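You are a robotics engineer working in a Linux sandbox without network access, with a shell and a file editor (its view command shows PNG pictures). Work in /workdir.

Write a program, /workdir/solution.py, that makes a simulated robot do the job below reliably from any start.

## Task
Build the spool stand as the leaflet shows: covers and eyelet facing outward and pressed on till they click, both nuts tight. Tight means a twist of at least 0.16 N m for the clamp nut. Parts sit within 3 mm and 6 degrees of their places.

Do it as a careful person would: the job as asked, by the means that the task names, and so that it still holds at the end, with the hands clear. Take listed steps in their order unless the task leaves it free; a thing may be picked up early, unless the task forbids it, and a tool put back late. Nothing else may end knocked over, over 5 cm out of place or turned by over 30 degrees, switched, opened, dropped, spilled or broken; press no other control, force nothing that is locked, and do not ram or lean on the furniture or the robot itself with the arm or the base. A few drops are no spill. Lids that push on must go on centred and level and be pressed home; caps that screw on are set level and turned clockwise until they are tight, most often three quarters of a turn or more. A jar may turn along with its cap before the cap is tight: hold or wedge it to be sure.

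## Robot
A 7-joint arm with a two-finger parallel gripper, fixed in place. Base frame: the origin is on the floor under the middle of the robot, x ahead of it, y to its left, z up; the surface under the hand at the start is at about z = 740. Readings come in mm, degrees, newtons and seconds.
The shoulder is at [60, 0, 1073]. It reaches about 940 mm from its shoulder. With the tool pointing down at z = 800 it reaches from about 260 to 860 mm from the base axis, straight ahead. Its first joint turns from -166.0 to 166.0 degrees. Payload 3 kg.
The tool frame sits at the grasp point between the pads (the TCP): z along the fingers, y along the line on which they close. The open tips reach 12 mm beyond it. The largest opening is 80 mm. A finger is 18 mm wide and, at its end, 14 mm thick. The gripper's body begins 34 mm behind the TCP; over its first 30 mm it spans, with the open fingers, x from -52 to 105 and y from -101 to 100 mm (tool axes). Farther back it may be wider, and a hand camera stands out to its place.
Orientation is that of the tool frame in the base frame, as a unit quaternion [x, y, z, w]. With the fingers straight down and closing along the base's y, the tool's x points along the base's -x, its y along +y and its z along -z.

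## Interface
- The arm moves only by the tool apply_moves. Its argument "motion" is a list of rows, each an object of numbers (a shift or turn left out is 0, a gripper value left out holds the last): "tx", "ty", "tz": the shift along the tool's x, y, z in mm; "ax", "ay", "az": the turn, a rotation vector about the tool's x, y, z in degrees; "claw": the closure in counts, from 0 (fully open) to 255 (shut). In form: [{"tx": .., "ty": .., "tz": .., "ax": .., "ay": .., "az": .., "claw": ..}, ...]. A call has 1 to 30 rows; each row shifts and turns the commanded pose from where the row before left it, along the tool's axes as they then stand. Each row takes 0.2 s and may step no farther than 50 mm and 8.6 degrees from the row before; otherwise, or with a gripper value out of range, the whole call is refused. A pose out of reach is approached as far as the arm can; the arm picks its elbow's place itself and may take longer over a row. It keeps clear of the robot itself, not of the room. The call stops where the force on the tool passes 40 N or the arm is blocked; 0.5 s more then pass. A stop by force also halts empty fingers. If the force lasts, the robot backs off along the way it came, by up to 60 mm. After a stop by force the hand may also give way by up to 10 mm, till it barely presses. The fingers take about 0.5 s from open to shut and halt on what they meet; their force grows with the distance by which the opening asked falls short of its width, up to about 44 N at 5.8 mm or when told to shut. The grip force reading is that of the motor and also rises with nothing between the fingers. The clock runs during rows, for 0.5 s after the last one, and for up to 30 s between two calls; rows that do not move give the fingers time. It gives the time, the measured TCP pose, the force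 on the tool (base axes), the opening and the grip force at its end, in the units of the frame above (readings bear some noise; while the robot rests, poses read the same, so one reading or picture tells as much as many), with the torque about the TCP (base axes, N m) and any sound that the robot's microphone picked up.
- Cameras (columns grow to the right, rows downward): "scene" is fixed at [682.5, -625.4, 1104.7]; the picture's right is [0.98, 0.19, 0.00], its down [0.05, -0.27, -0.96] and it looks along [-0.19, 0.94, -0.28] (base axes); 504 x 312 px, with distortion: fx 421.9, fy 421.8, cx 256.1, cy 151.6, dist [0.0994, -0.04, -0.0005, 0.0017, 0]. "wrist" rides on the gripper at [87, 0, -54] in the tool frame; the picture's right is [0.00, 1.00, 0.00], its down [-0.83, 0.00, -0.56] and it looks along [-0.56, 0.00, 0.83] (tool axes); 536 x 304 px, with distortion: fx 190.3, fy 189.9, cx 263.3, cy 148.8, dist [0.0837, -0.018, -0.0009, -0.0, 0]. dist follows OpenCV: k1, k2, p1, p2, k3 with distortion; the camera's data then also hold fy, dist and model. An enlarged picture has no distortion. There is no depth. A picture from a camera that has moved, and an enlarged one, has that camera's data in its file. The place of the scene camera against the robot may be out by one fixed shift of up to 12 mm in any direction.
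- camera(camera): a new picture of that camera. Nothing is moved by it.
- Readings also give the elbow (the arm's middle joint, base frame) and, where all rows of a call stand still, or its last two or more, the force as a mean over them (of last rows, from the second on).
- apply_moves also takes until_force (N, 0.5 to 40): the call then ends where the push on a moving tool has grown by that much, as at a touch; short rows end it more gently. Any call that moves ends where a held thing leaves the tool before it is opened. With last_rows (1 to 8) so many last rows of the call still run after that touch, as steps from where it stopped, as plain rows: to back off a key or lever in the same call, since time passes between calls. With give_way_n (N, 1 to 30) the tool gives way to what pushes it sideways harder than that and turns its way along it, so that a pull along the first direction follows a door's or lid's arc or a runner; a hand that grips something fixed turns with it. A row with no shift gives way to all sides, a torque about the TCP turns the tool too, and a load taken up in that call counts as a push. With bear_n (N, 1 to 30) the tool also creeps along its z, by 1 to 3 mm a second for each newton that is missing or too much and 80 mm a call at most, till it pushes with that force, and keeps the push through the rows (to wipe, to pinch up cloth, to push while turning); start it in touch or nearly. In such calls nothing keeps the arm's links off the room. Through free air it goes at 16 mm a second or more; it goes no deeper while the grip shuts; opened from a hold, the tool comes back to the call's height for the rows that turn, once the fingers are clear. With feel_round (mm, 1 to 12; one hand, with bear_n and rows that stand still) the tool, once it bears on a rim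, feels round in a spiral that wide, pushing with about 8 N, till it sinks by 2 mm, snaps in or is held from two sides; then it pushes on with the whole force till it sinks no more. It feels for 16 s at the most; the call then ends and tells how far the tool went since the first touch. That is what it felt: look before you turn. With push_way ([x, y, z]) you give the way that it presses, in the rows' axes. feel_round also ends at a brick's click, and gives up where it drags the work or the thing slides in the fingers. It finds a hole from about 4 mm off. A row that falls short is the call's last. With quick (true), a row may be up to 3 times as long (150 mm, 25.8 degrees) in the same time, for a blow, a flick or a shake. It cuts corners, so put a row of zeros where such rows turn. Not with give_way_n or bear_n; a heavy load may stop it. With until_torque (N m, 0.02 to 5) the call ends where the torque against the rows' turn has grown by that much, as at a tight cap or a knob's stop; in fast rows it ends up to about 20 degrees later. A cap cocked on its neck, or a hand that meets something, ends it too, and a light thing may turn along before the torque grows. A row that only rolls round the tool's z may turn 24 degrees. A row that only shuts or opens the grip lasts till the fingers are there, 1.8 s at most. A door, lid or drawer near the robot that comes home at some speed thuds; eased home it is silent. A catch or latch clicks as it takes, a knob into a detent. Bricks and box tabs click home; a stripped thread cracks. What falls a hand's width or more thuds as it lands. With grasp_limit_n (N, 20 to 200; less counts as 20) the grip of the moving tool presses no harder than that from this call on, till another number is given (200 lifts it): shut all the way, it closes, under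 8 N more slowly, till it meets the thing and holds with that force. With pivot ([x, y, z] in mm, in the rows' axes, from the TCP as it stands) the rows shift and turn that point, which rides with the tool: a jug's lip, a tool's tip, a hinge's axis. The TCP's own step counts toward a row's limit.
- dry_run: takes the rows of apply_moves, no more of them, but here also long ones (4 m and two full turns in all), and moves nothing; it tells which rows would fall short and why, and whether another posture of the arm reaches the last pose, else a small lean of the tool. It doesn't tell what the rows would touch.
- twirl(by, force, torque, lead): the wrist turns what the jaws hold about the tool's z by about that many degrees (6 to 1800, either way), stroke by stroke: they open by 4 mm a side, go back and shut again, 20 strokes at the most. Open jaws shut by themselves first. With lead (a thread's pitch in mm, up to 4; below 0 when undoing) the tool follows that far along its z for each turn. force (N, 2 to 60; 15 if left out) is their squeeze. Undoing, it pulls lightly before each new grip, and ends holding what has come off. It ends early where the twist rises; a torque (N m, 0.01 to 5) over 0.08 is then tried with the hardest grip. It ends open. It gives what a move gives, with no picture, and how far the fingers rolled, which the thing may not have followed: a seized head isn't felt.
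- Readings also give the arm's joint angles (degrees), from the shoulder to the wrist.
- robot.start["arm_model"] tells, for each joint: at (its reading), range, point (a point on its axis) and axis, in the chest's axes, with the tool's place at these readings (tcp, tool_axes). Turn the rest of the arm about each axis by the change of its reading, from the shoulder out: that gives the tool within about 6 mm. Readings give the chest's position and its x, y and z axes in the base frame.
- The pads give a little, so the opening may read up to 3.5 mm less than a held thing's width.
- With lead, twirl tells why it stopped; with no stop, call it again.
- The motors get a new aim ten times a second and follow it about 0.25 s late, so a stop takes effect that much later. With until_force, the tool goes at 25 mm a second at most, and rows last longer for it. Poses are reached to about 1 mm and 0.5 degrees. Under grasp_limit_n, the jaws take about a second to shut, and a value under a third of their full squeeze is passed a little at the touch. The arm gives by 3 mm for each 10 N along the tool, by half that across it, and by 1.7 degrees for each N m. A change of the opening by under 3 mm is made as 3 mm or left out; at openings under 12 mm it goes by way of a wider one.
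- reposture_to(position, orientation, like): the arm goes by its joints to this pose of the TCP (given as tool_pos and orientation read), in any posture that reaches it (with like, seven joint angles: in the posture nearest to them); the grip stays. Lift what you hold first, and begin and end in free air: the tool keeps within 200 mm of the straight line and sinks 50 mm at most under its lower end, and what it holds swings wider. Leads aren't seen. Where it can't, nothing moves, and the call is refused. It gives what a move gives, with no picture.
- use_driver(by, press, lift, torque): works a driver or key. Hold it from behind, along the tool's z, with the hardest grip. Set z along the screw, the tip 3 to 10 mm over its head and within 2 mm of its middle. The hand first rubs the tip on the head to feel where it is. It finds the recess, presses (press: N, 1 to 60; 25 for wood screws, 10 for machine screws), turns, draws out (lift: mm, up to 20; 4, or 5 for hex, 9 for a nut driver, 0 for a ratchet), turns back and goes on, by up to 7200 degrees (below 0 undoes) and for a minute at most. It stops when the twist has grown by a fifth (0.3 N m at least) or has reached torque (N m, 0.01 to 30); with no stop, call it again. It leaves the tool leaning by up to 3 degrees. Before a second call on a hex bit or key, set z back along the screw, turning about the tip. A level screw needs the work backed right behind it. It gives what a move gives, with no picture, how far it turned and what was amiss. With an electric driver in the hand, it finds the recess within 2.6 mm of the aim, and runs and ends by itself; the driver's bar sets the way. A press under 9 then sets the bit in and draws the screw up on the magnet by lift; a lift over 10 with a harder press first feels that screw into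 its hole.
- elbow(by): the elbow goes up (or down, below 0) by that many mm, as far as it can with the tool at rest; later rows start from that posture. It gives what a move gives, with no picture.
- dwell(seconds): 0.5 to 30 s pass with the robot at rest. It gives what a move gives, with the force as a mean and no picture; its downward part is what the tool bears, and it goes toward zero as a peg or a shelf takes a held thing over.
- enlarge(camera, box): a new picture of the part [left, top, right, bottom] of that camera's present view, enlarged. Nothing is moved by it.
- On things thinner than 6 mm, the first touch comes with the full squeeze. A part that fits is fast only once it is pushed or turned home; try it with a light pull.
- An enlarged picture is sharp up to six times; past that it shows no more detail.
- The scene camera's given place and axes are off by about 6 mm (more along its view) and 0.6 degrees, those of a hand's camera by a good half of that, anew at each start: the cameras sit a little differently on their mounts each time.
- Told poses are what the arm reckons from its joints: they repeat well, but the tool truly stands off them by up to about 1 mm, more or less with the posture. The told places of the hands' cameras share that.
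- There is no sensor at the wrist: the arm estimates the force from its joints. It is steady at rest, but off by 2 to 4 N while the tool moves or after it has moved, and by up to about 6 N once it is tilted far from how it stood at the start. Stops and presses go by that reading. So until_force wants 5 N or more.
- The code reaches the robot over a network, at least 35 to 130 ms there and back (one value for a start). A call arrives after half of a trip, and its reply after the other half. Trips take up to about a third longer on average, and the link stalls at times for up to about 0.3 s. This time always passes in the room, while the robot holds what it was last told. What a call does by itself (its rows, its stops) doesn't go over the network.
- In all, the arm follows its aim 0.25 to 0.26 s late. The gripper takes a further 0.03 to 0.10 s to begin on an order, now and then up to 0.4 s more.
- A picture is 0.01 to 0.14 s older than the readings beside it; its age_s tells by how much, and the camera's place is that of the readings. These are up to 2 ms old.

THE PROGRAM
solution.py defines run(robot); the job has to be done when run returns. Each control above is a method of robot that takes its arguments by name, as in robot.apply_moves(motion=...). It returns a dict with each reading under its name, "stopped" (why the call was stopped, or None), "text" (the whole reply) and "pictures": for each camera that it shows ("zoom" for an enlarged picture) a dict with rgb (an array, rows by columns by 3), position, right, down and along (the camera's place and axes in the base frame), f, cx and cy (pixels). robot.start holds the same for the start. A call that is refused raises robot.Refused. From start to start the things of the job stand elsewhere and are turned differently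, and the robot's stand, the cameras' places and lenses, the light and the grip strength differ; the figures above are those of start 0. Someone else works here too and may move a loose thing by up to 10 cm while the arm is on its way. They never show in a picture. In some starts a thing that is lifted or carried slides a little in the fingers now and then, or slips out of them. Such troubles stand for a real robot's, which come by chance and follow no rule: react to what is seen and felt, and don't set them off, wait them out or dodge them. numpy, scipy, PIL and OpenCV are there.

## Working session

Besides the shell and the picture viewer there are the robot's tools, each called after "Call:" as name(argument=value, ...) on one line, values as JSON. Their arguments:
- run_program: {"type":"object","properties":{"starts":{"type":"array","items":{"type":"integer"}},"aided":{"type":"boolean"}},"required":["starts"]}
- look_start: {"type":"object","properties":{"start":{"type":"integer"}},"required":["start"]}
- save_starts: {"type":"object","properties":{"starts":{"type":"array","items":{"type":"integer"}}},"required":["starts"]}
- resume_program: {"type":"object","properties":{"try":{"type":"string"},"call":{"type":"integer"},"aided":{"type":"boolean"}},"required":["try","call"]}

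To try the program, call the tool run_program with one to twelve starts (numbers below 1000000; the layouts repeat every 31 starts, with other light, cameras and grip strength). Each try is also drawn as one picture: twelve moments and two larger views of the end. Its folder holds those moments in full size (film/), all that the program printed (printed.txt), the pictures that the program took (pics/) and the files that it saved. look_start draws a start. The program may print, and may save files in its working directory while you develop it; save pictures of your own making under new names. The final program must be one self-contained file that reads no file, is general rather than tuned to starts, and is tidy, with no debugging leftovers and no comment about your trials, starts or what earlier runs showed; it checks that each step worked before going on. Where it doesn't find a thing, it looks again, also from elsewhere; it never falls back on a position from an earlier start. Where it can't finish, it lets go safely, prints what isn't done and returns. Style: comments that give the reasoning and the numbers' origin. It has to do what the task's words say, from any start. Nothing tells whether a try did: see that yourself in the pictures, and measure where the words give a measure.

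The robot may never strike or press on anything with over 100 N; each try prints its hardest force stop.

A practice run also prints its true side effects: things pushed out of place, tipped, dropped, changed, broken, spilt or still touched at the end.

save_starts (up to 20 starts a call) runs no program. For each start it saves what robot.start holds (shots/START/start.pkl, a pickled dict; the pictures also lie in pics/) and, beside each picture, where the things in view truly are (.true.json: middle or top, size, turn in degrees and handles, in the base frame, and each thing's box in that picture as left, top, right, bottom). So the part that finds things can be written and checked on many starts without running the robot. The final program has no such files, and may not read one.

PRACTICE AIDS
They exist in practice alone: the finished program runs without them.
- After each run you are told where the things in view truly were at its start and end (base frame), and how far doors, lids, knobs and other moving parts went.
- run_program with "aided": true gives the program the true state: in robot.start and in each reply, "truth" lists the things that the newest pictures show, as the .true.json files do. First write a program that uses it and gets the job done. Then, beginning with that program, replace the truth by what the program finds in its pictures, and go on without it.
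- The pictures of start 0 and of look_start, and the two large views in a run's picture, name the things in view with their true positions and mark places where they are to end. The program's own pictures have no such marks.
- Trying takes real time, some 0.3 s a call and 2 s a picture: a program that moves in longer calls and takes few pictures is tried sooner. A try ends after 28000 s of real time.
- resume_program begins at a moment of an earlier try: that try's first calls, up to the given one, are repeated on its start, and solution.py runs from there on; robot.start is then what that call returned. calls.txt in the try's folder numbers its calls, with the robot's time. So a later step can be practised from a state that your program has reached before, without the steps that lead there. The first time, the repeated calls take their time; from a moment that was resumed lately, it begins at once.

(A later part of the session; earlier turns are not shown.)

```bash
cd /workdir/dev; cat g_plan.py
```

```text
from d_arm import *  # build:drop
from f_kinds import *  # build:drop


# ---------------------------------------------------------------- room to move, and regrasps

class Heights:
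    """The height of everything on the table, in cells of 2 mm."""

    CORNER = np.array([-200, -800])

    def __init__(self, z=None):
        self.z = np.full((750, 1000), TABLE, np.float32) if z is None else z.copy()

    def cells(self, points):
        index = ((points[..., :2] - self.CORNER) / 2 + 0.5).astype(int)
        return np.clip(index[..., 0], 0, 749), np.clip(index[..., 1], 0, 999)

    def at(self, points):
        return self.z[self.cells(points)]

    def add(self, shape, T):
        for corners in shape.corners:
            corners = apply(T, corners)
            (i0, i1), (j0, j1) = self.cells(np.array([corners.min(0), corners.max(0)]))
            xy = np.moveaxis(np.mgrid[i0:i1 + 1, j0:j1 + 1], 0, 2) * 2 + self.CORNER
            rim, faces = ConvexHull(corners[:, :2]).equations, ConvexHull(corners).equations
            faces = faces[faces[:, 2] > 0.2]
            top = (-(xy @ faces[:, :2].T + faces[:, 3]) / faces[:, 2]).min(2)
            top = np.where((xy @ rim[:, :2].T + rim[:, 2]).max(2) < 0.8, top, 0)
            patch = self.z[i0:i1 + 1, j0:j1 + 1]
            patch[:] = np.maximum(patch, np.minimum(top, corners[:, 2].max()))

    def widened(self, cells):
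        disc = cv2.getStructuringElement(cv2.MORPH_ELLIPSE, (2 * cells + 1,) * 2)
        return Heights(cv2.dilate(self.z, disc))

    def gaps(self, poses, points):
        """For each pose, the least height of its points over what lies under them."""
        least = [np.zeros(0)]
        for i in range(0, len(poses), 200):
            some = poses[i:i + 200]
            placed = points @ some[:, :3, :3].transpose(0, 2, 1) + some[:, None, :3, 3]
            least.append((placed[..., 2] - self.at(placed)).min(1))
        return np.concatenate(least)


def stand_off(tool):
    """Where the tool waits over a grasp: far enough back to look and to turn."""
    return shifted(tool, -18 * tool[..., :3, 2] + 27 * Z)


class Planner:
    """Finds the cheapest chain of picks and set-downs that ends with a part built in.

    The hand is too bulky to turn a part through a right angle at one lean, so such a part is
    picked up leaning one way, stood up leaning the other way, and taken anew from above.
    """

    def __init__(self, reach, heights, rests, boards):
        self.reach, self.heights, self.boards = reach, heights, boards
        self.near, self.wide = heights.widened(1), Heights(np.maximum(heights.z, rests.z)).widened(3)
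        self.spots = {}

    def hand_cost(self, tools, margin=3.0):
        """Grows as the hand's body comes near things and the arm near its limits."""
        strain = np.maximum(self.reach.strain(tools), self.reach.strain(
            np.array([stand_off(T) for T in tools]).reshape(-1, 4, 4)))
        gap = np.where(strain < 1.3 - 0.1 * margin, 99.0, -99)
        if len(tools):
            lowest = np.argsort(HAND_POINTS @ tools[0, 2, :3])
            for some in np.split(HAND_POINTS[lowest], [30]):
                ok = gap > margin
                gap[ok] = np.minimum(gap[ok], self.wide.gaps(tools[ok], some))
        return np.where(gap > margin, 3 * strain ** 2 + 3 * np.exp(1 - np.maximum(gap, 0) / 3), np.inf)

    def cost(self, poses, grasp, margin=3.0):
        """The same for a grasp on a part at each of the poses, the fingers included."""
        tools = poses @ grasp.tool
        cost = np.where(tools[:, 2, 2] < -0.42, grasp.weakness + 0.5 * (1 + tools[:, 2, 2]), np.inf)
        ok = np.isfinite(cost)
        cost[ok] += self.hand_cost(tools[ok], margin)
        ok = np.isfinite(cost)
        tips = fingers(round(grasp.opening)).points
        gap = self.near.gaps(tools[ok], tips)
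        cost[ok] += np.where(gap > 0.4 * margin - 0.5, np.exp(0.7 - np.maximum(gap, -1)), np.inf)
        return cost

    def placements(self, kind, k):
        """Poses on free parts of the boards for the k-th way of resting, and their costs.

        Most lie near an edge, where the camera or the box behind it can hang below the board.
        """
        if (kind, k) not in self.spots:
            up, rng = kind.ups[k], np.random.default_rng(k)
            places = rng.uniform(-1, 1, (1500, 2)) * (130, 150)
            for i, half in enumerate((130, 150)):
                places[i::3, i] = np.sign(places[i::3, i]) * (half - rng.uniform(8, 40, 500))
            rests = np.array([kind.resting(up, a, BOARD_THICK * Z) for a in range(0, 360, 15)])
            poses = rests[rng.integers(0, 24, 6000)]
            poses[:, :2, 3] += np.tile(places, (4, 1))
            poses = np.vstack([board @ poses for board in self.boards])
            rest = kind.resting(up, 0, np.zeros(3))
            hull = apply(rest, kind.shape.hull)
            x, y = abs(hull[:, :2]).max(0) + 5
            around = box(np.linspace(-x, x, int(x / 4) + 2), np.linspace(-y, y, int(y / 4) + 2), (0,))
            feet = np.vstack([hull[hull[:, 2] < 1] + d for d in circle((0, 0, 0), 8, 6)])
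            poses = poses[self.wide.gaps(poses, apply(inverse(rest), around)) > -1]
            under = np.array([self.heights.at(apply(T @ inverse(rest), feet)).min() for T in poses])
            poses = poses[under > TABLE + BOARD_THICK - 1] if len(poses) else poses
            far = np.linalg.norm(poses[:, :2, 3] - self.reach.shoulder[:2], axis=1)
            keep = np.argsort(abs(far - 560) + rng.uniform(0, 250, len(far)))[:1300]
            self.spots[kind, k] = poses[keep], 1 + (abs(far[keep] - 560) / 250) ** 2
        return self.spots[kind, k]

    def plan(self, kind, T, goals, shunned=(), held=None):
        """The pose to take the part in, the grasp, and where to set it down (None: build it in).

        goals: the poses that count as built in. shunned: grasps that have failed.
        held: the grasp, if the part is in the hand already.
        """
        grasps, twins = kind.grasps + [held] * bool(held), np.array(kind.twins(T))
        if held:
            picks = np.array([[0 if g is held else np.inf] for g in grasps])
        else:
            picks = np.array([self.cost(twins, g) + 2 * shunned.count(g) for g in grasps])
        first = picks.min(1)
        togo = np.array([self.hand_cost(goals @ g.tool).min() + 1.0 * (g.tool[2, 0] < -0.5) if g.final else np.inf for g in grasps])
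        onward, best, tables = [None] * len(grasps), (np.inf,), {}
        for depth in range(4):
            i = (first + togo).argmin()
            if first[i] + togo[i] + 2 * depth < best[0]:
                best = (first[i] + togo[i] + 2 * depth, twins[picks[i].argmin()], grasps[i], onward[i])
            if best[0] < 5 + 6 * depth or depth == 3:
                break
            before = togo.copy()
            for k, up in enumerate(kind.ups):
                suits = [j for j, g in enumerate(grasps) if -g.tool[:3, 2] @ up > 0.42]
                leads_on = [j for j in suits if np.isfinite(before[j])]
                if not leads_on or k == 2 and T[2, :3] @ up < 0.5:
                    continue
                poses, value = self.placements(kind, k)
                for j in suits:
                    if (k, j) not in tables:
                        tables[k, j] = self.cost(poses, grasps[j])
                value = value + np.min([tables[k, j] + before[j] for j in leads_on], axis=0)
                for j in suits:
                    total = tables[k, j] + value
                    if len(total) and total.min() < togo[j]:
                        togo[j], onward[j] = total.min(), poses[total.argmin()]
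        if len(best) == 1 and held:
            return np.inf, T, held, self.any_spot(kind, held)
        if len(best) == 1:
            raise Setback(f"no way to take the {kind.name}")
        return best

    def any_spot(self, kind, held):
        """The easiest way to set a held part down, whatever is to come of it."""
        for margin in (3, 1, -1):
            spots = [self.placements(kind, k) for k, up in enumerate(kind.ups)
                     if -held.tool[:3, 2] @ up > 0.42]
            costs = [self.cost(poses, held, margin) + value for poses, value in spots]
            if spots and np.isfinite(np.concatenate(costs)).any():
                return np.vstack([poses for poses, _ in spots])[np.concatenate(costs).argmin()]
        raise Setback(f"no place to set the {kind.name} down")
```

```bash
cd /workdir/dev; cat h_cell.py
```

```text
from e_find import *  # build:drop
from g_plan import *  # build:drop


# ---------------------------------------------------------------- the table, as far as it is known

class Part:
    """A part and its last known pose. seat: its pose on the base, once it is built in."""

    def __init__(self, kind, T, views=()):
        self.kind, self.shape, self.pose, self.views = kind, kind.shape, T, list(views)
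        self.seat, self.shunned = None, []

    @property
    def middle(self):
        return apply(self.pose, self.shape.middle)


class Cell:
    """Knows where things are, looks at them with the hand's camera, and gets about among them."""

    def __init__(self, robot):
        self.robot, self.arm = robot, Arm(robot)
        picture = robot.start["pictures"]["wrist"]
        self.lens = picture["f"], np.array([picture["cx"], picture["cy"]]), picture["dist"]
        self.frame = np.array(picture["rgb"].shape[1::-1], float)
        self.camera = inverse(self.arm.pose) @ View(picture).told
        self.mount, self.grey = np.eye(4), None
        self.boards, self.base, self.leaflet, self.parts = [], None, None, []
        self.fixed, self.rests = Heights(), Heights()
        self.held = self.grasp = None
        self.last_seen = {}

    # ---- pictures

    def picture(self, middle, half_width):
        half = self.frame / self.frame[0] * np.clip(half_width, self.frame[0] / 12, self.frame[0] / 2)
        middle = np.clip(middle, half, self.frame - half)
        corners = np.clip(np.r_[middle - half, middle + half], 0, np.tile(self.frame, 2))
        reply = self.robot.enlarge(camera="wrist", box=corners.tolist())
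        view = View(reply["pictures"]["zoom"], self.mount)
        view.add_screen(fingers(round(self.arm.opening)), self.arm.pose, 1.2 if self.parts else 4)
        return view

    def close_up(self, points, border=6):
        """An enlarged picture that takes in the points and some mm round them."""
        f, centre, (k1, k2, *_) = self.lens
        local = apply(inverse(self.arm.pose @ self.camera @ self.mount), points)
        depth = np.maximum(local[:, 2:], 20)
        rays = np.clip(local[:, :2] / depth, -1.4, 1.4)
        square = (rays ** 2).sum(1, keepdims=True)
        pixels = np.clip(centre + f * rays * (1 + k1 * square + k2 * square ** 2), 0, self.frame)
        half = np.ptp(pixels, axis=0) / 2 + border * f / depth.mean()
        return self.picture((pixels.min(0) + pixels.max(0)) / 2,
                            (half * self.frame[0] / self.frame).max())

    def overview(self, tiles=True):
        """The whole picture, and the part of it above the fingers at twice the size."""
        views = [self.picture(self.frame / 2, self.frame[0] / 2)]
        spots = box((0.34, 0.66), (0.25, 0.53), (0,))[:, :2] if tiles else []
        return views + [self.picture(self.frame * spot, self.frame[0] / 4) for spot in spots]

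    def look_down_on(self, point, height):
        """Puts the camera over the point, the fingers out of the way on its far side."""
        azimuth = heading(point - self.arm.reach.shoulder)
        for back, side in itertools.product(range(0, 300, 40), (0, 40, -40)):
            R = upright(azimuth + side) @ turn(Y, 14)
            T = pose(R, np.r_[point[:2], TABLE + height] - (back - 20) * turn(Z, azimuth) @ X)
            if self.arm.reach.strain(T)[0] < 0.7 and self.room([T], self.heights().widened(8)) > 15:
                return self.travel(T, None if self.held else 80)
        raise Setback("no place to look from")

    # ---- room

    def heights(self, without=None):
        heights = Heights(self.fixed.z)
        if self.base is not None:
            heights.add(BASE, self.base)
        for part in self.parts:
            if part not in (without, self.held):
                heights.add(part.shape, part.pose)
        return heights

    def screens(self, subject=None):
        """The things that may hide a part or the base."""
        things = [(p.shape, p.pose, 0.7) for p in self.parts if p is not subject]
        if subject is None:
            return [t for t in things if np.linalg.norm(t[1][:3, 3] - self.base[:3, 3]) < 250]
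        things = [t for t in things if np.linalg.norm(t[1][:3, 3] - subject.middle) < 160]
        return things + [(BASE, self.base, 0.3)]

    def room(self, tools, heights):
        points = [HAND_POINTS, fingers(round(self.arm.opening)).points]
        if self.held:
            points.append(apply(inverse(self.grasp.tool), self.held.shape.points))
        return heights.gaps(np.array(tools), np.vstack(points)).min()

    def travel(self, goal, opening=None):
        """Goes to goal by the lowest way that is free, so that a part that slips can't fall far."""
        arm, heights = self.arm, self.heights().widened(5)
        if opening is not None and abs(opening - arm.opening) > 1:
            arm.jaws(opening)
        ways = itertools.product((0, 15, 30, 50, 80, 120, 170, 240), (0, 60, 130, 220))
        for rise, bow in sorted(ways, key=lambda w: w[0] + 0.3 * w[1]):
            low = min(arm.place[2], goal[2, 3]) + rise
            start, end = (shifted(T, max(0, low - T[2, 3]) * Z) for T in (arm.pose, goal))
            path = [start] + arm.sweep(start, end, bow)
            spare = arm.reach.posture(np.array(path))[0]
            if (self.room(path, heights) > 10 and spare.max() < 410
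                    and spare.min() > min(5, spare[0] - 1)):
                break
        else:
            raise Setback("no free way")
        self.move(path + [goal], still=1)
        if np.linalg.norm(arm.place - goal[:3, 3]) > 6:
            raise Setback("the arm fell short")

    def move(self, poses, **options):
        done = self.arm.follow(poses, **options)
        self.carry()
        if not done:
            raise Setback(self.arm.reply["stopped"])

    def carry(self):
        if self.held:
            self.held.pose = self.arm.pose @ inverse(self.grasp.tool)

    # ---- the first look round

    def survey(self):
        views = self.find_furniture()
        self.find_mount(views)
        self.fixed = Heights()
        for board in self.boards:
            self.fixed.add(BOARD, board)
        self.mark_leaflet(views)
        self.mark_clutter(views, "cloth")
        places = [T[:3, 3] + out * level(T[:3, 3]) for out in (0, 110, -110) for T in self.boards]
        for i, place in enumerate(places + [self.base[:3, 3]]):
            self.look_down_on(place, 230)
            fresh = self.overview()
            for kind in KINDS:
                self.find_parts(kind, fresh, views)
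            views = fresh[:1] + views
            if i < len(self.boards):
                self.mark_clutter(fresh, "wood", self.boards[i])
            if i + 1 >= len(self.boards) and len(self.parts) == sum(k.count for k in KINDS):
                return

    def find_furniture(self):
        """Swings round at the start's height till the boards and the base between them are seen."""
        scene = View(self.robot.start["pictures"]["scene"])
        wood = np.argwhere(colour_mask(scene, "wood", table_colour([scene])))[:, ::-1]
        wood = scene.on_plane(wood, TABLE)
        wood = wood[np.linalg.norm(wood[:, :2], axis=1) < 1000]
        ahead = heading(wood.mean(0) if len(wood) else self.arm.place)
        views = []
        for aside in (-25, 5, 35, 65, -55):
            azimuth = ahead + aside
            self.travel(pose(upright(azimuth) @ turn(Y, 14), turn(Z, azimuth) @ (570, 0, TABLE + 295)))
            views += self.overview(tiles=False)
            if len(views) >= 3:
                self.grey = table_colour(views)
                self.boards = find_boards(views, self.grey)
                if len(self.boards) == 2:
                    base, quality = find_base(views, np.mean(self.boards, axis=0)[:3, 3])
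                    LOG('base', ahead, base[:3, 3].round(), round(quality, 2))  # build:dev
                    if quality > 0.3:
                        self.base = base
                        self.mark_leaflet(views)
                        return views
        raise Setback("the boards and the base weren't found")

    def mark_leaflet(self, views):
        middle = np.mean(self.boards, axis=0)[:3, 3]
        out = level(np.cross(Z, self.boards[0][:3, 3] - self.boards[1][:3, 3]))
        out *= np.sign(out @ middle)
        self.leaflet, quality = find_leaflet(views, middle + 190 * out, heading(out) - 90)
        LOG('leaflet', self.leaflet[:3, 3].round(), round(quality, 2))  # build:dev
        # Its sheet has a thickness, and its foot a lip.
        for forward in (0, 4):
            self.fixed.add(LEAFLET, self.leaflet @ pose(p=-forward * Y))

    def find_mount(self, views):
        """Turns the wrist over the base: what seems to swing round shows how the camera sits."""
        toward = level(self.base[:3, 3] - self.arm.reach.shoulder)
        close = []
        for spin in (-100, -20, 60, 140, 175):
            T = pose(upright(heading(toward) + spin), self.base[:3, 3] + 125 * Z)
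            T = shifted(T, -55 * toward)
            if self.arm.reach.strain(T)[0] < 1 and self.room([T], self.heights().widened(10)) > 10:
                self.travel(T, 80)
                close.append(self.close_up(apply(self.base, BASE.hull), 10))
        things = [[BASE, self.base]] + [[BOARD, board] for board in self.boards]
        self.mount = calibrate(close + views, things, self.mount)
        self.base, *self.boards = (T for _, T in things)
        self.base = base_way_round(self.base, close)
        LOG('mount', self.mount[:3, 3].round(2), rotation_vector(self.mount[:3, :3]).round(2), 'base', self.base[:3, 3].round(1), round(heading(self.base[:, 0]), 1), [round(match(BASE, self.base, [v]), 2) for v in close])  # build:dev

    def mark_clutter(self, views, colour, board=None):
        """Raises the map under cloth, or where a board shows no wood: there it has rests."""
        points = box(np.arange(-200, 1300, 2), np.arange(-800, 1200, 2), (TABLE + BOARD_THICK,))
        if board is not None:
            points = apply(board, grid((122, 142), 1.4)) + BOARD_THICK * Z
        seen, coloured = np.zeros((2, len(points)))
        for view in views:
            pixels = view.project(points).round().astype(int)
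            inside = view.inside(pixels)
            at = pixels[inside, 1], pixels[inside, 0]
            seen[inside] += view.open[at]
            coloured[inside] += colour_mask(view, colour, self.grey)[at]
        marks = Heights(np.zeros_like(self.fixed.z))
        marks.z[marks.cells(points[(seen > 0) & ((coloured > 0.5 * seen) == (board is None))])] = 1
        marks.z = cv2.morphologyEx(marks.z, cv2.MORPH_OPEN, np.ones((3, 3) if board is not None else (7, 7)))
        if board is None:
            self.fixed.z = np.maximum(self.fixed.z, marks.widened(5).z * (TABLE + 100))
        else:
            self.rests.z = np.maximum(self.rests.z, marks.z * (TABLE + BOARD_THICK + FIXTURE))

    def ground(self, point):
        """The height of the table, board or base plate under a point."""
        for shape, T, top in [(BASE, self.base, PLATE)] + [(BOARD, b, BOARD_THICK) for b in self.boards]:
            if shape.distance(apply(inverse(T), [(*point[:2], TABLE + 4)]))[0] < 0:
                return TABLE + top
        return TABLE

    def find_parts(self, kind, fresh, earlier=(), likely=Z):
        """Adds the parts of a kind that the fresh pictures show and that aren't known yet."""
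        tried, found = [], []
        missing = kind.count - sum(p.kind is kind for p in self.parts)
        seeds = blobs(fresh, kind.name, self.grey, TABLE + 16, *kind.patch_sides()) if missing else []
        for seed, view in seeds:
            known = [(p.shape, p.pose, 4) for p in self.parts] + [(LEAFLET, self.leaflet, 8)]
            if kind.name == "nut":
                known.append((BASE, self.base, 6))
            if (any(np.linalg.norm(seed - other) < 6 + 0.4 * kind.shape.radius for other in tried)
                    or any(shape.hides(apply(inverse(T), view.eye), apply(inverse(T), [seed]), grow)[0]
                           for shape, T, grow in known)
                    or min(np.linalg.norm(seed - T[:3, 3]) for T in self.boards) > 330):
                continue
            tried.append(seed)
            near = self.close_up(circle(seed, kind.shape.radius, 12), 10)
            others = [v for v in seeing(earlier, seed, 0) if np.linalg.norm(v.eye - near.eye) > 80]
            T, merit = recognise(kind, seed, near, others[:3], self.grey, self.ground(seed),
                                 likely=likely)
            LOG(' seed', kind.name, seed[:2].round(), round(merit, 2), None if T is None else (apply(T, kind.shape.middle).round(1), T[2, :3].round(2)))  # build:dev
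            # Black and white are no sure signs: a black ring on a board looks much like a nut.
            if merit > (0.45 if kind.name in COLOURS else 0.68):
                found.append((merit, Part(kind, T, [near])))
        for _, part in sorted(found, key=lambda f: -f[0]):
            if missing and all(np.linalg.norm(part.middle - p.middle) > 10 for p in self.parts):
                self.parts.append(part)
                missing -= 1

    # ---- looking again

    def locate(self, part, span=5):
        """Corrects a loose part's pose from where the hand is; False if it isn't within span."""
        view = self.close_up(apply(part.pose, part.shape.hull), span + 3)
        screens = self.screens(part)
        T, quality = fit_resting(part.kind, part.pose, [view], screens, span)
        if part.views and span <= 5:
            both = fit_resting(part.kind, T, [view] + part.views, screens, 1.5)[0]
            # The newest picture has the last word, since the arm's errors change with its posture.
            both, agreed = fit(part.shape, both, [view], (1, 1, 0.1, 0.05, 0.05, 1), (0.7, 0.5), screens)
            if agreed > quality - 0.06:
                T, quality = both, agreed
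        KEEP('locate', view, kind=part.kind.name, T=part.pose, found=T, tool=self.arm.pose, opening=self.arm.opening, grey=self.grey)  # build:dev
        SHOW('locate', view, [(part.shape, T)], screens)  # build:dev
        if part.kind.name in COLOURS:
            quality *= colour_share(part.kind, T, view, self.grey)
        LOG('  locate', part.kind.name, span, round(quality, 2), (apply(T, part.shape.middle) - part.middle).round(1), apply(T, part.shape.middle).round(1), T[2, :3].round(2))  # build:dev
        if quality < (0.4 if span <= 5 else 0.55):
            return False
        part.pose, part.views = part.kind.twins(T)[0], [view] + part.views[-1:] * (span <= 5)
        return True

    def forget(self, part):
        """Strikes off a part that isn't where it was taken to be; the search for it starts there."""
        self.parts.remove(part)
        self.last_seen[part.kind] = part.middle
        if part is self.held:
            self.held = self.grasp = None

    def place_base(self, T):
        self.base = T
        for part in self.parts:
            if part.seat is not None:
                part.pose = T @ part.seat

    def locate_base(self, around):
        """Corrects the base's pose from where the hand is, and returns the picture."""
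        view = self.close_up(circle(around, 70, 8), 0)
        flat = pose(turn(Z, heading(self.base[:, 0])), (*self.base[:2, 3], TABLE))
        start = scan(BASE, [flat], grid(6, 0.75), [view], 0.75)[0]
        T, quality = best_fit(BASE, [flat, start], [view], (2, 2, 0.3, 0.1, 0.1, 1.5),
                              (2, 1.5, 1, 0.7, 0.5), self.screens())
        LOG('  base', round(quality, 2), (T[:3, 3] - self.base[:3, 3]).round(2), rotation_vector(T[:3, :3] @ self.base[:3, :3].T).round(2), round(T[2, 3], 2))  # build:dev
        if quality < 0.4:
            SHOW('nobase', view, [(BASE, T)], self.screens())  # build:dev
            self.find_base_again()
            raise Setback("the base wasn't where it had been")
        self.place_base(T)
        return view

    def find_base_again(self):
        self.move([shifted(self.arm.pose, 40 * Z)])
        self.look_down_on(self.base[:3, 3], 230)
        views = self.overview(tiles=False)
        T, quality = find_base(views, self.base[:3, 3])
        LOG('  base again', round(quality, 2), T[:3, 3].round(), heading(T[:, 0]))  # build:dev
        if quality > 0.25:
            self.place_base(T if T[:3, 0] @ self.base[:3, 0] > 0 else T @ pose(turn(Z, 180)))

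    def search(self, kind):
        """Looks over the table, first where it was last seen, till a loose part of a kind shows."""
        point = self.last_seen.get(kind, self.base[:3, 3])
        places = [point] + sorted((T[:3, 3] for T in self.boards + [self.base]),
                                  key=lambda p: np.linalg.norm(p - point))
        places += [point + far * turn(Z, a) @ level(point)
                   for far, count in ((90, 3), (240, 6)) for a in range(0, 360, 360 // count)]
        earlier = []
        for place in places:
            try:
                self.look_down_on(place, 190)
            except Setback:
                continue
            fresh = self.overview()
            for part in list(self.parts):
                if part.seat is None and part is not self.held and self.is_gone(part, fresh):
                    LOG('  gone', part.kind.name)  # build:dev
                    self.forget(part)
            for each in KINDS:
                self.find_parts(each, fresh, earlier)
            earlier += fresh[:1]
            if sum(p.kind is kind for p in self.parts) == kind.count:
                return

    def is_gone(self, part, views):
        """Whether one of the pictures gives a clear sight of the part's place, and it is empty."""
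        for view in seeing(views, part.middle, 0):
            edges = view.visible_edges(part.shape, part.pose, self.screens(part))[0]
            if (view.inside(view.project(apply(part.pose, part.shape.hull))).all()
                    and len(edges) > 0.3 * len(part.shape.points)
                    and view.scale(part.middle) * part.shape.radius > 12):
                return colour_share(part.kind, part.pose, view, self.grey) < 0.3
        return False
```

```bash
cd /workdir/dev; cat i_hand.py
```

```text
from h_cell import *  # build:drop


# ---------------------------------------------------------------- picking up and setting down

GIVE = 0.4    # mm by which the arm gives for each newton, measured by pressing on a board


class Hand(Cell):
    """Takes parts, carries them and sets them down, and gets out again when that goes wrong."""

    def __init__(self, robot):
        super().__init__(robot)
        self.way_out = []    # the places that lead out of the tight place the fingers are in
        self.push = 0

    def planner(self, part=None):
        return Planner(self.arm.reach, self.heights(part), self.rests, self.boards)

    # ---- careful moves

    def approach(self, goal, way, legs):
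        """Comes to goal along way, halting at these distances before it.

        Joints that keep turning one way lag evenly, so each leg makes up for the one before.
        """
        self.way_out.insert(0, self.arm.place)
        for left in legs:
            self.move([shifted(goal, -left * way)], step=4, until_force=9)

    def creep(self, goal, way, limit, step=1.2, slack=np.inf):
        """Goes along way to goal, or till the push reaches limit. Returns how far is left.

        The force is only read at rest, since it is off by up to 4 N while the arm moves.
        A push from the side shifts the aim, so that a part in a bore isn't strained. A part
        that bears on a rim with more than slack to go is rubbed round in widening circles.
        """
        arm, aim = self.arm, goal[:3, 3].copy()
        arm.nudge(0.5 * way, still=3)
        zero, push, radii = arm.force, 0, [0.7, 1.0, 1.3, 1.7, 2.2]
        for _ in range(50):
            left = (aim - arm.place) @ way
            miss = aim - arm.place - left * way
            if left > slack and push > 2.8 and radii:
                LOG('   wiggle', round(left, 1), round(push, 1))  # build:dev
                self.rub(way, radii.pop(0), max(0, push - 3.5) * 0.25)
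            elif left < 0.3 or push > limit:
                break
            else:
                arm.nudge(min(step, left + 0.3) * way + 0.3 * miss, still=3)
            self.check_hold()
            push = (zero - arm.force) @ way
            aside = arm.force - zero + push * way
            if np.linalg.norm(aside) > 1.8:
                aim += 0.07 * aside
            TRACE('   .', round((aim - arm.place) @ way, 1), miss.round(1), round(push, 1), aside.round(1))  # build:dev
        self.carry()
        self.push = push
        return (aim - arm.place) @ way

    def rub(self, way, radius, back=0.0):
        arm = self.arm
        ring = circle((0, 0, 0), radius, 10) @ axes(x=np.cross(way, arm.pose[:3, 1]), z=way).T
        arm.follow([shifted(arm.pose, p - back * way) for p in [0 * way, *ring, ring[0], 0 * way]],
                   still=3)

    def ease(self, way):
        """Takes off all but 1 N of the push. Across the tool the arm gives half as much."""
        if self.push > 1.5:
            give = GIVE * (0.5 + 0.5 * abs(way @ self.arm.pose[:3, 2]))
            self.arm.nudge(-way * (self.push - 1) * give, still=1)
        self.carry()

    def get_out(self):
        """Goes back the way it came, giving up a leg on which something holds it."""
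        for place in self.way_out:
            self.arm.nudge(place - self.arm.place, step=5, until_force=12)
        self.way_out = []
        self.carry()

    # ---- holding

    def check_hold(self):
        if self.held and not self.grasp.fits(self.arm.opening):
            raise Setback(f"the {self.held.kind.name} has slipped")

    def pick(self, part, T, grasp):
        """Takes a part as it lies at T, unless a last look shows that it needs a new plan."""
        arm = self.arm
        self.travel(stand_off(T @ grasp.tool), min(80, grasp.opening + 14))
        before = part.pose
        if not (self.locate(part) or self.locate(part, 22)):
            return self.forget(part)
        change = apply(part.pose, part.shape.middle) - apply(before, part.shape.middle)
        if np.linalg.norm(change) > 5:
            return
        part.pose = min(part.kind.twins(part.pose),
                        key=lambda P: np.linalg.norm(rotation_vector(P[:3, :3] @ T[:3, :3].T)))
        if part.kind.round and abs(T[2, 2]) > 0.7:
            spin = signed_angle(part.pose[:3, 0], T[:3, 0], part.pose[:3, 2])
            part.pose = part.pose @ pose(turn(Z, spin))
        tool = part.pose @ grasp.tool
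        part.views = []
        part.shunned.append(grasp)
        self.move([shifted(tool, -19 * tool[:3, 2])], opening=grasp.opening)
        self.approach(tool, tool[:3, 2], (15, 11, 5, 0))
        slip = inverse(tool) @ arm.pose
        arm.jaws(0)
        LOG('  grip', round(arm.opening - grasp.width, 1), arm.reply['grasp_force'], slip[:3, 3].round(2), rotation_vector(slip[:3, :3]).round(1), arm.force, arm.joints)  # build:dev
        if not grasp.fits(arm.opening):
            arm.jaws(max(grasp.opening, arm.opening + 5))
            raise Setback(f"the fingers missed the {part.kind.name}")
        # The pads set the part square and midway between them; the rest of the error stays.
        slip = pose(turn(Y, rotation_vector(slip[:3, :3])[1]), slip[:3, 3] * (1, 0, 1))
        self.held, self.grasp = part, grasp.slid(grasp.tool @ slip)
        self.way_out = []
        part.shunned.pop()
        self.move([shifted(arm.pose, 10 * Z)], step=4)
        self.move([shifted(arm.pose, 20 * Z)], still=1)
        self.check_hold()

    def inspect(self):
        """Finds how the held part really lies in the fingers."""
        self.check_hold()
        part, tool = self.held, self.arm.pose
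        view = self.close_up(apply(part.pose, part.shape.hull), 7)
        view.screens += [s for s in self.screens(part) if s[0] is not BASE and s[1][2, 3] < tool[2, 3]
                         and np.linalg.norm(s[1][:3, 3] - tool[:3, 3]) < 90]
        KEEP('inspect', view, kind=part.kind.name, T=part.pose, tool=tool, opening=self.arm.opening)  # build:dev
        T, quality = in_fingers(part.shape, part.pose, tool, view)
        SHOW('inspect', view, [(part.shape, T)])  # build:dev
        if quality < 0.3:
            self.grasp.known = False
            raise Setback(f"can't make out the {part.kind.name} in the hand")
        self.grasp = self.grasp.slid(inverse(T) @ tool)
        self.carry()

    def let_go(self):
        """Opens just enough, waits for a round part to stop rocking, and draws the fingers back."""
        arm, opening = self.arm, self.grasp.opening
        self.carry()
        self.held = self.grasp = None
        arm.send([{"claw": arm.counts(opening)}] + [{"tz": 0}] * 5)
        back = arm.place - 20 * arm.pose[:3, 2]
        self.way_out = [back, back + 25 * Z]
        self.get_out()

    def put_down(self, target):
        part = self.held
        self.travel(shifted(target @ self.grasp.tool, 28 * Z))
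        self.inspect()
        if np.isinf(self.planner(part).cost(target[None], self.grasp, margin=1)[0]):
            LOG('  spot no longer suits')  # build:dev
            return
        tool = target @ self.grasp.tool
        self.approach(tool, -Z, (8, 2.5))
        self.creep(shifted(tool, -4 * Z), -Z, 2, 0.9)
        self.ease(-Z)
        LOG('  put', (part.pose[:3, 3] - target[:3, 3]).round(2), rotation_vector(part.pose[:3, :3] @ target[:3, :3].T).round(1), self.arm.joints)  # build:dev
        self.let_go()
        part.pose = shifted(target, (part.pose[:3, 3] - target[:3, 3]) * (1, 1, 0))

    def put_away(self):
        """Lowers the held part onto a board by feel, however it lies in the fingers."""
        part = self.held
        tool = self.planner(part).any_spot(part.kind, self.grasp) @ self.grasp.tool
        self.travel(shifted(tool, 28 * Z))
        self.grasp.width = self.arm.opening + 1
        self.creep(shifted(tool, -1 * Z), -Z, 2)
        self.ease(-Z)
        self.let_go()
        self.forget(part)

    def fetch(self, kind, goals):
        """Ends holding a part of the kind in a way that lets it be built in at one of the goals."""
        if self.held and not (self.held.kind is kind and self.grasp.known):
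            self.put_away()
        part = self.held
        for _ in range(12):
            if part not in self.parts:
                if kind in self.last_seen or not self.loose(kind):
                    self.search(kind)
                    self.last_seen.pop(kind, None)
                if not self.loose(kind):
                    raise Setback(f"no {kind.name} in sight")
                part = min(self.loose(kind), key=lambda p: np.linalg.norm(p.middle - goals[0][:3, 3])
                           + 500 * len(p.shunned))
            cost, T, grasp, onward = self.planner(part).plan(kind, part.pose, goals, part.shunned,
                                                             self.grasp)
            LOG(' plan', kind.name, round(cost, 1), 'w', grasp.width, 'tcp', grasp.tool[:3, 3].round(1), 'z', grasp.tool[:3, 2].round(2), 'cam', (T @ grasp.tool)[2, 0].round(2), 'to', None if onward is None else (onward[:3, 3].round(), onward[2, :3].round()))  # build:dev
            if not self.held:
                self.pick(part, T, grasp)
            if self.held and onward is None:
                return part
            if self.held:
                self.put_down(onward)
        raise Setback(f"no good hold on the {kind.name}")

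    def loose(self, kind):
        return [p for p in self.parts if p.kind is kind and p.seat is None]

    def recover(self):
        """After a setback: notes a part that has left the fingers, and gets them clear."""
        if self.held and self.arm.opening < 2:
            self.carry()
            self.forget(self.held)
        elif self.held and not self.grasp.fits(self.arm.opening):
            self.grasp.known = False
        elif not self.held and self.arm.opening > 2 and self.arm.reply["grasp_force"] > 5:
            self.arm.jaws(self.arm.opening + 7)
        self.get_out()
```

```bash
cd /workdir/dev; cat j_job.py
```

```text
from i_hand import *  # build:drop


# ---------------------------------------------------------------- the leaflet's steps

class Seat:
    """A place in the stand.

    host: the seat of the part that carries it, or None on the base. local: the part's pose there.
    way, depth: the direction in the part's frame along which it goes in, and how far.
    short: how far before the seat it halts under a light push. finish: what then makes it fast.
    """

    def __init__(self, kind, host, local, way, depth, short=0.0, finish=None):
        self.kind = next(k for k in KINDS if k.name == kind)
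        self.host, self.local, self.way, self.depth = host, local, way, depth
        self.short, self.finish = short, finish
        self.part, self.done, self.misses, self.setbacks = None, False, 0, 0


class Builder(Hand):
    def __init__(self, robot):
        super().__init__(robot)
        sides = (1, -1)
        rails = [Seat("rail", None, pose(axes(y=Z, z=s * X), (s * 21.4, 0, PLATE)), -Y, 12)
                 for s in sides]
        # The pads are wider than a bearing and meet the rail just before it does.
        bearings = [Seat("bearing", rail, pose(p=(s * PIN_X, PIN_Y, 5.15)), -Z, 12.85, 1.5)
                    for rail in rails for s in sides]
        # A cover is squeezed near its middle, where the rail is thick enough to back it.
        press_cover = functools.partial(self.squeeze, point=(15, 27, 9.3), thick=18.5)
        covers = [Seat("cover", rail, pose(p=(0, 12.4, 13.25)), -Z, 4.75, 1.5, press_cover)
                  for rail in rails]
        bar = Seat("bar", None, pose(p=SHOULDER * Z), -Z, STUD_TOP - SHOULDER)
        # The thread takes when a nut is 6 mm above the bar.
        nuts = [Seat("nut", None, pose(p=(s * POST_X, 0, SHOULDER + 8)), -Z, 12, 6, self.tighten)
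                for s in sides]
        guide = Seat("guide", None, pose(axes(y=Z, z=-Y), (0, SOCKET_Y + 5, PLATE)), -Y, 12)
        press_eyelet = functools.partial(self.squeeze, point=(0, 48, 9.2), thick=19)
        eyelet = Seat("eyelet", guide, pose(p=(0, 45, 2.9)), -Z, 7.1, 1.5, press_eyelet)
        self.seats = rails + bearings + covers + [bar] + nuts + [guide, eyelet]

    def build(self, seats):
        """Fills the seats in the leaflet's order, going back to any that a part has left."""
        while seat := next((s for s in seats if not s.done), None):
            try:
                MARK(self, seat)  # build:dev
                self.fill(seat)
            except Setback as setback:
                LOG('SETBACK', setback)  # build:dev
                self.recover()
                seat.setbacks += 1
                if seat.setbacks == 8:
                    raise

    def fill(self, seat):
        if seat.part is None:
            if seat.kind.name == "cover" and not self.held:
                # Once the cover has clicked on there is no getting at the bearings.
                self.confirm([s for s in self.seats if s.host is seat.host and s.done], 5)
            self.insert(seat)
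        if seat.finish:
            seat.finish(seat)
        self.confirm([seat], 5 if seat.kind.name == "bearing" else 2.5)
        seat.done = True

    # ---- where things belong

    def home(self, seat, lean=0.0):
        """The part's pose in its seat, with the rail or guide that carries it leaning inward."""
        return (self.leaning(seat.host, lean) if seat.host else self.base) @ seat.local

    def leaning(self, seat, lean):
        """A rail or guide tipped inward in its socket, about the middle of its foot."""
        T = seat.part.pose
        return turned(T, turn(-T[:3, 0], lean - np.degrees(np.arcsin(T[2, 2]))), apply(T, 5 * Y))

    def locate_host(self, seat):
        """Looks at the base, and at the rail or guide, which have play in their sockets."""
        view = self.locate_base(self.home(seat)[:3, 3])
        if seat.host:
            part = seat.host.part
            T, quality = best_fit(part.shape, [self.leaning(seat.host, a) for a in (-2.5, 0, 2.5)], [view],
                                  (0.4, 0.15, 0.7, 1.5, 0.5, 0.3), (1.5, 1, 0.7, 0.5),
                                  self.screens(part), part.pose[:3, :3])
            LOG('  host', round(quality, 2), (apply(inverse(part.pose) @ T, seat.local[:3, 3]) - seat.local[:3, 3]).round(2), rotation_vector((inverse(self.home(seat.host)) @ T)[:3, :3]).round(1))  # build:dev
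            SHOW('host', view, [(part.shape, T), (BASE, self.base)], self.screens(part))  # build:dev
            KEEP('host', view, kind=part.kind.name, T=T, base=self.base, tool=self.arm.pose, opening=self.arm.opening)  # build:dev
            if quality < 0.3:
                seat.host.done = False
                raise Setback(f"the {part.kind.name} isn't in its place")
            part.pose, part.seat = T, inverse(self.base) @ T
        return view

    def confirm(self, seats, within):
        """Looks whether these parts, all on one side, are in their seats and no farther out."""
        if self.held:
            self.put_away()
        middle = np.mean([apply(self.home(s), s.kind.shape.middle) for s in seats], axis=0)
        out = self.home(seats[0])[:3, 2] if seats[0].kind.built_up is Y else -middle
        # An end of the bar or a nut shows from any side, the others best from outside.
        asides = np.arange(-180, 180, 20) if seats[0].kind.built_up is Z else np.arange(-80, 81, 20)
        tools = np.array([pose(upright(heading(-out) + a), (*middle[:2], TABLE + 100)) for a in asides])
        swing = [np.linalg.norm(rotation_vector(T[:3, :3] @ self.arm.pose[:3, :3].T)) for T in tools]
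        cost = self.planner().hand_cost(tools, 1) + np.array(swing) / 200
        self.travel(tools[(cost + (seats[0].kind.built_up is Y) * (asides / 50) ** 2).argmin()], 80)
        self.locate_host(seats[0])
        for seat in seats:
            part, shape = seat.part, seat.kind.shape
            home = seat.host.part.pose @ seat.local if seat.host else self.home(seat)
            way = home[:3, :3] @ seat.way
            view = self.close_up(apply(home, shape.hull), 10)
            starts = [shifted(home, -out * way) for out in np.arange(0, seat.depth, 2)]
            T, quality = best_fit(shape, starts, [view], (0.5, 0.5, 0.5, 1.5, 1, 1), (1.5, 1, 0.7, 0.5),
                                  self.screens(part), home[:3, :3])
            off = np.linalg.norm(apply(T, shape.middle) - apply(home, shape.middle))
            LOG('  confirm', seat.kind.name, round(quality, 2), (apply(inverse(home) @ T, shape.middle) - shape.middle).round(1), rotation_vector((inverse(home) @ T)[:3, :3]).round(1))  # build:dev
            SHOW('confirm', view, [(shape, T)], self.screens(part))  # build:dev
            if quality < 0.4:
                self.vacate(seat)
                raise Setback(f"the {seat.kind.name} has left its seat")
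            part.pose, part.seat = T, inverse(self.base) @ T
            if off > within:
                seat.done = False
                raise Setback(f"the {seat.kind.name} is {off:.0f} mm off its seat")

    def vacate(self, seat):
        for other in self.seats:
            if other.part and other.host is seat:
                self.vacate(other)
        self.forget(seat.part)
        seat.part, seat.done = None, False

    # ---- building in

    def insert(self, seat):
        """Fetches a part, slides it in as far as it goes under a light push, and lets go."""
        arm, kind = self.arm, seat.kind
        spins = [pose(turn(Z, a)) for a in range(0, 360, 15 if kind.name == "nut" else 360)]
        goals = self.home(seat) @ np.array(spins)
        part = self.fetch(kind, goals)
        spin = spins[self.planner(part).hand_cost(goals @ self.grasp.tool, 1).argmin()]
        way = self.home(seat)[:3, :3] @ seat.way
        self.travel(shifted(self.home(seat) @ spin @ self.grasp.tool, 42 * Z - (seat.depth + 4) * way))
        self.inspect()
        if not self.grasp.final:
            raise Setback(f"the {kind.name} has slid in the fingers")
        self.locate_host(seat)
        # A rail or guide tips 2.5 degrees before its socket holds it, so the part comes at that lean.
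        home = self.home(seat, 2.5)
        tool, way = home @ spin @ self.grasp.tool, home[:3, :3] @ seat.way
        self.approach(shifted(tool, -(seat.depth + 4) * way), -Z, (12, 3, 0))
        arm.settle(shifted(tool, -(seat.depth + 3) * way), 0.4)
        self.way_out.insert(0, arm.place)
        LOG('  before', ((arm.place - tool[:3, 3]) @ tool[:3, :3]).round(2), rotation_vector(arm.pose[:3, :3] @ tool[:3, :3].T).round(2), arm.joints)  # build:dev
        if not (self.slide_on if seat.host else self.lower_in)(seat, tool, way):
            seat.misses += 1
            # A second miss suggests that the part doesn't lie in the fingers as it seems to.
            self.grasp.known = seat.misses % 2 == 1
            raise Setback(f"the {kind.name} didn't go in")
        self.let_go()
        seat.part = part
        part.pose = shifted(self.home(seat), -seat.short * way)
        part.seat = inverse(self.base) @ part.pose

    def lower_in(self, seat, tool, way):
        """Lowers the held part into a socket or over a stud; whether it got there."""
        left = self.creep(shifted(tool, 3 * way), way, 4, slack=3 + seat.short + 2) - 3
        LOG('  left', round(left, 2), round(self.push, 1))  # build:dev
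        self.ease(way)
        return left < seat.short + 2.5

    def slide_on(self, seat, tool, way):
        """Slides the held part onto a rail or into the guide; whether it got there.

        These lean away under the lightest push, so the gap is judged by eye. They are let back
        upright before the fingers open, or they would spring back and throw the part off.
        """
        height = self.held.middle[2] - TABLE - PLATE - 5
        # The guide is the more yielding: beyond 2 N it jams the eyelet in its hole.
        limit, beyond = (2, 0.3) if seat.kind.name == "eyelet" else (3.5, 1.5)
        for radius in (0.8, 1.3, 1.8, None):
            left = self.creep(shifted(tool, beyond * way), way, limit) - beyond
            lean, gap = self.gap(seat)
            LOG('  left', round(left, 2), round(self.push, 1), 'lean', round(lean, 1), 'gap', round(gap, 1))  # build:dev
            limit = max(0.5, limit - self.push)
            if gap < seat.short + 1.5 or radius is None:
                break
            self.rub(way, radius)
        back = height * np.radians(np.clip(lean - 1, 0, 8))
        self.arm.settle(shifted(self.arm.pose, -back * way), 0.4)
        self.carry()
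        LOG('  eased', np.round(self.gap(seat), 1), self.arm.force)  # build:dev
        # A bearing that is more than half on stays there, and the cover takes it home.
        return gap < (5 if seat.kind.name == "bearing" else seat.short + 1.8)

    def gap(self, seat):
        """How far the rail or guide leans inward, and how far the held part is from home on it."""
        host = seat.host.part
        view = self.close_up(np.vstack([apply(p.pose, p.shape.hull) for p in (host, self.held)]))
        T, quality = best_fit(host.shape, [self.leaning(seat.host, a) for a in range(-2, 11, 2)], [view],
                              (0.3, 0.15, 0.4, 1.2, 0.7, 0.3), (1, 0.7, 0.5), self.screens(host),
                              host.pose[:3, :3])
        SHOW('gap', view, [(host.shape, T), (self.held.shape, self.held.pose)], self.screens(host))  # build:dev
        LOG('   gap fit', round(quality, 2))  # build:dev
        middle = apply(inverse(T @ seat.local), self.held.middle) - seat.kind.shape.middle
        return np.degrees(np.arcsin(T[2, 2])), middle[2]

    def squeeze(self, seat, point, thick):
        """Presses a push fit home between the jaws: the stand is too light to push against.

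        point: the TCP in the frame of the rail or guide. thick: the two together, once home.
        """
        def tools():
            T = seat.host.part.pose
            # Where the leaflet is near, the hand has to lean away from it a little.
            return np.array([pose(turn(T[:3, 0], -lean) @ axes(y=s * level(T[:3, 2]), z=-Z), apply(T, point))
                             for lean in (0, 5, 10) for s in (1, -1)])

        arm = self.arm
        cost = self.planner().hand_cost(tools(), 1) + np.repeat((0, 5, 10), 2)
        if np.isinf(cost).all():
            raise Setback(f"no room to press the {seat.kind.name} on")
        self.travel(shifted(tools()[cost.argmin()], 50 * Z), thick + 16)
        self.locate_host(seat)
        self.approach(tools()[cost.argmin()], -Z, (10, 0))
        clicks = arm.clicks
        for opening in (thick + 7, thick + 3.5, thick, 0):
            squeezed = arm.jaws(opening)
            LOG('  squeeze', opening, arm.opening, arm.reply['grasp_force'], arm.force, arm.clicks)  # build:dev
        for opening in (thick + 4, thick + 12):
            arm.jaws(opening)
        self.get_out()
        if squeezed < thick - 3:
            self.vacate(seat)
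            raise Setback(f"the {seat.kind.name} has fallen off")
        # With no click, it must have clicked already: the catch holds it 1.4 mm farther out.
        if arm.clicks == clicks and squeezed > thick + 0.6:
            raise Setback(f"the {seat.kind.name} didn't click")

    def tighten(self, seat):
        """Screws a nut down, stroke by stroke, till the twist has risen well over 0.16 N m.

        The pads slip on the knurl at about 0.3 N m, which keeps the thread from harm. A single
        reading of the twist is off by about 0.06 N m, so only means of several are trusted.
        """
        arm = self.arm
        # The tips stay 4.5 mm over the bar, and so clear the cover's slope as they come round.
        place = self.home(seat)[:3, 3] + (TIP + 4.5) * Z
        tools = np.array([pose(upright(-yaw), place) for yaw in range(0, 360, 5)])
        rolls = arm.reach.posture(tools)[3]
        tools = tools[np.argsort(rolls)]
        free = ndimage.label(np.isfinite(self.planner(seat.part).hand_cost(tools, 1)))[0]
        arc = tools[free == np.bincount(free, minlength=2)[1:].argmax() + 1][1:-1]
        stroke = 5 * (len(arc) - 1)
        if stroke < 60:
            raise Setback("no room to turn the nut")
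        self.travel(shifted(arc[0], 25 * Z), 30)
        self.locate_base(place)
        start = pose(arc[0][:3, :3], self.home(seat)[:3, 3] + (TIP + 4.5) * Z)
        self.approach(start, -Z, (8, 0))
        idle = []
        for _ in range(int(9 * 360 / stroke) + 1):
            arm.settle(start, 0.5)
            if not 19 < arm.jaws(0) < 26:
                arm.jaws(32)
                self.vacate(seat)
                raise Setback("the nut isn't on its stud")
            # Its own sideways pull has centred the fingers on the nut.
            start[:2, 3] += 0.5 * (arm.place - start[:3, 3])[:2]
            turned_by, twist = 0, []
            while turned_by < stroke - 40 and len(twist) < 5:
                by = 8 if twist else min(75, stroke - 40 - turned_by)
                reading = arm.roll(by, lead=1)
                turned_by += by
                zero = np.median(idle) if len(idle) > 3 else 0.04
                twist = twist + [reading] if np.mean(twist + [reading]) > zero + 0.13 else []
                idle += [reading] * (not twist)
            while 0 < len(twist) < 5:
                twist.append(arm.roll(8))
                turned_by += 8
            LOG('  stroke', turned_by, round(zero, 2), np.round(twist, 2), np.round(idle[-4:], 2), arm.force, arm.place, arm.joints)  # build:dev
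            arm.jaws(30)
            if twist and np.mean(twist) > zero + 0.17:
                return self.get_out()
            arm.roll(-turned_by)
        raise Setback("the nut doesn't come tight")
```

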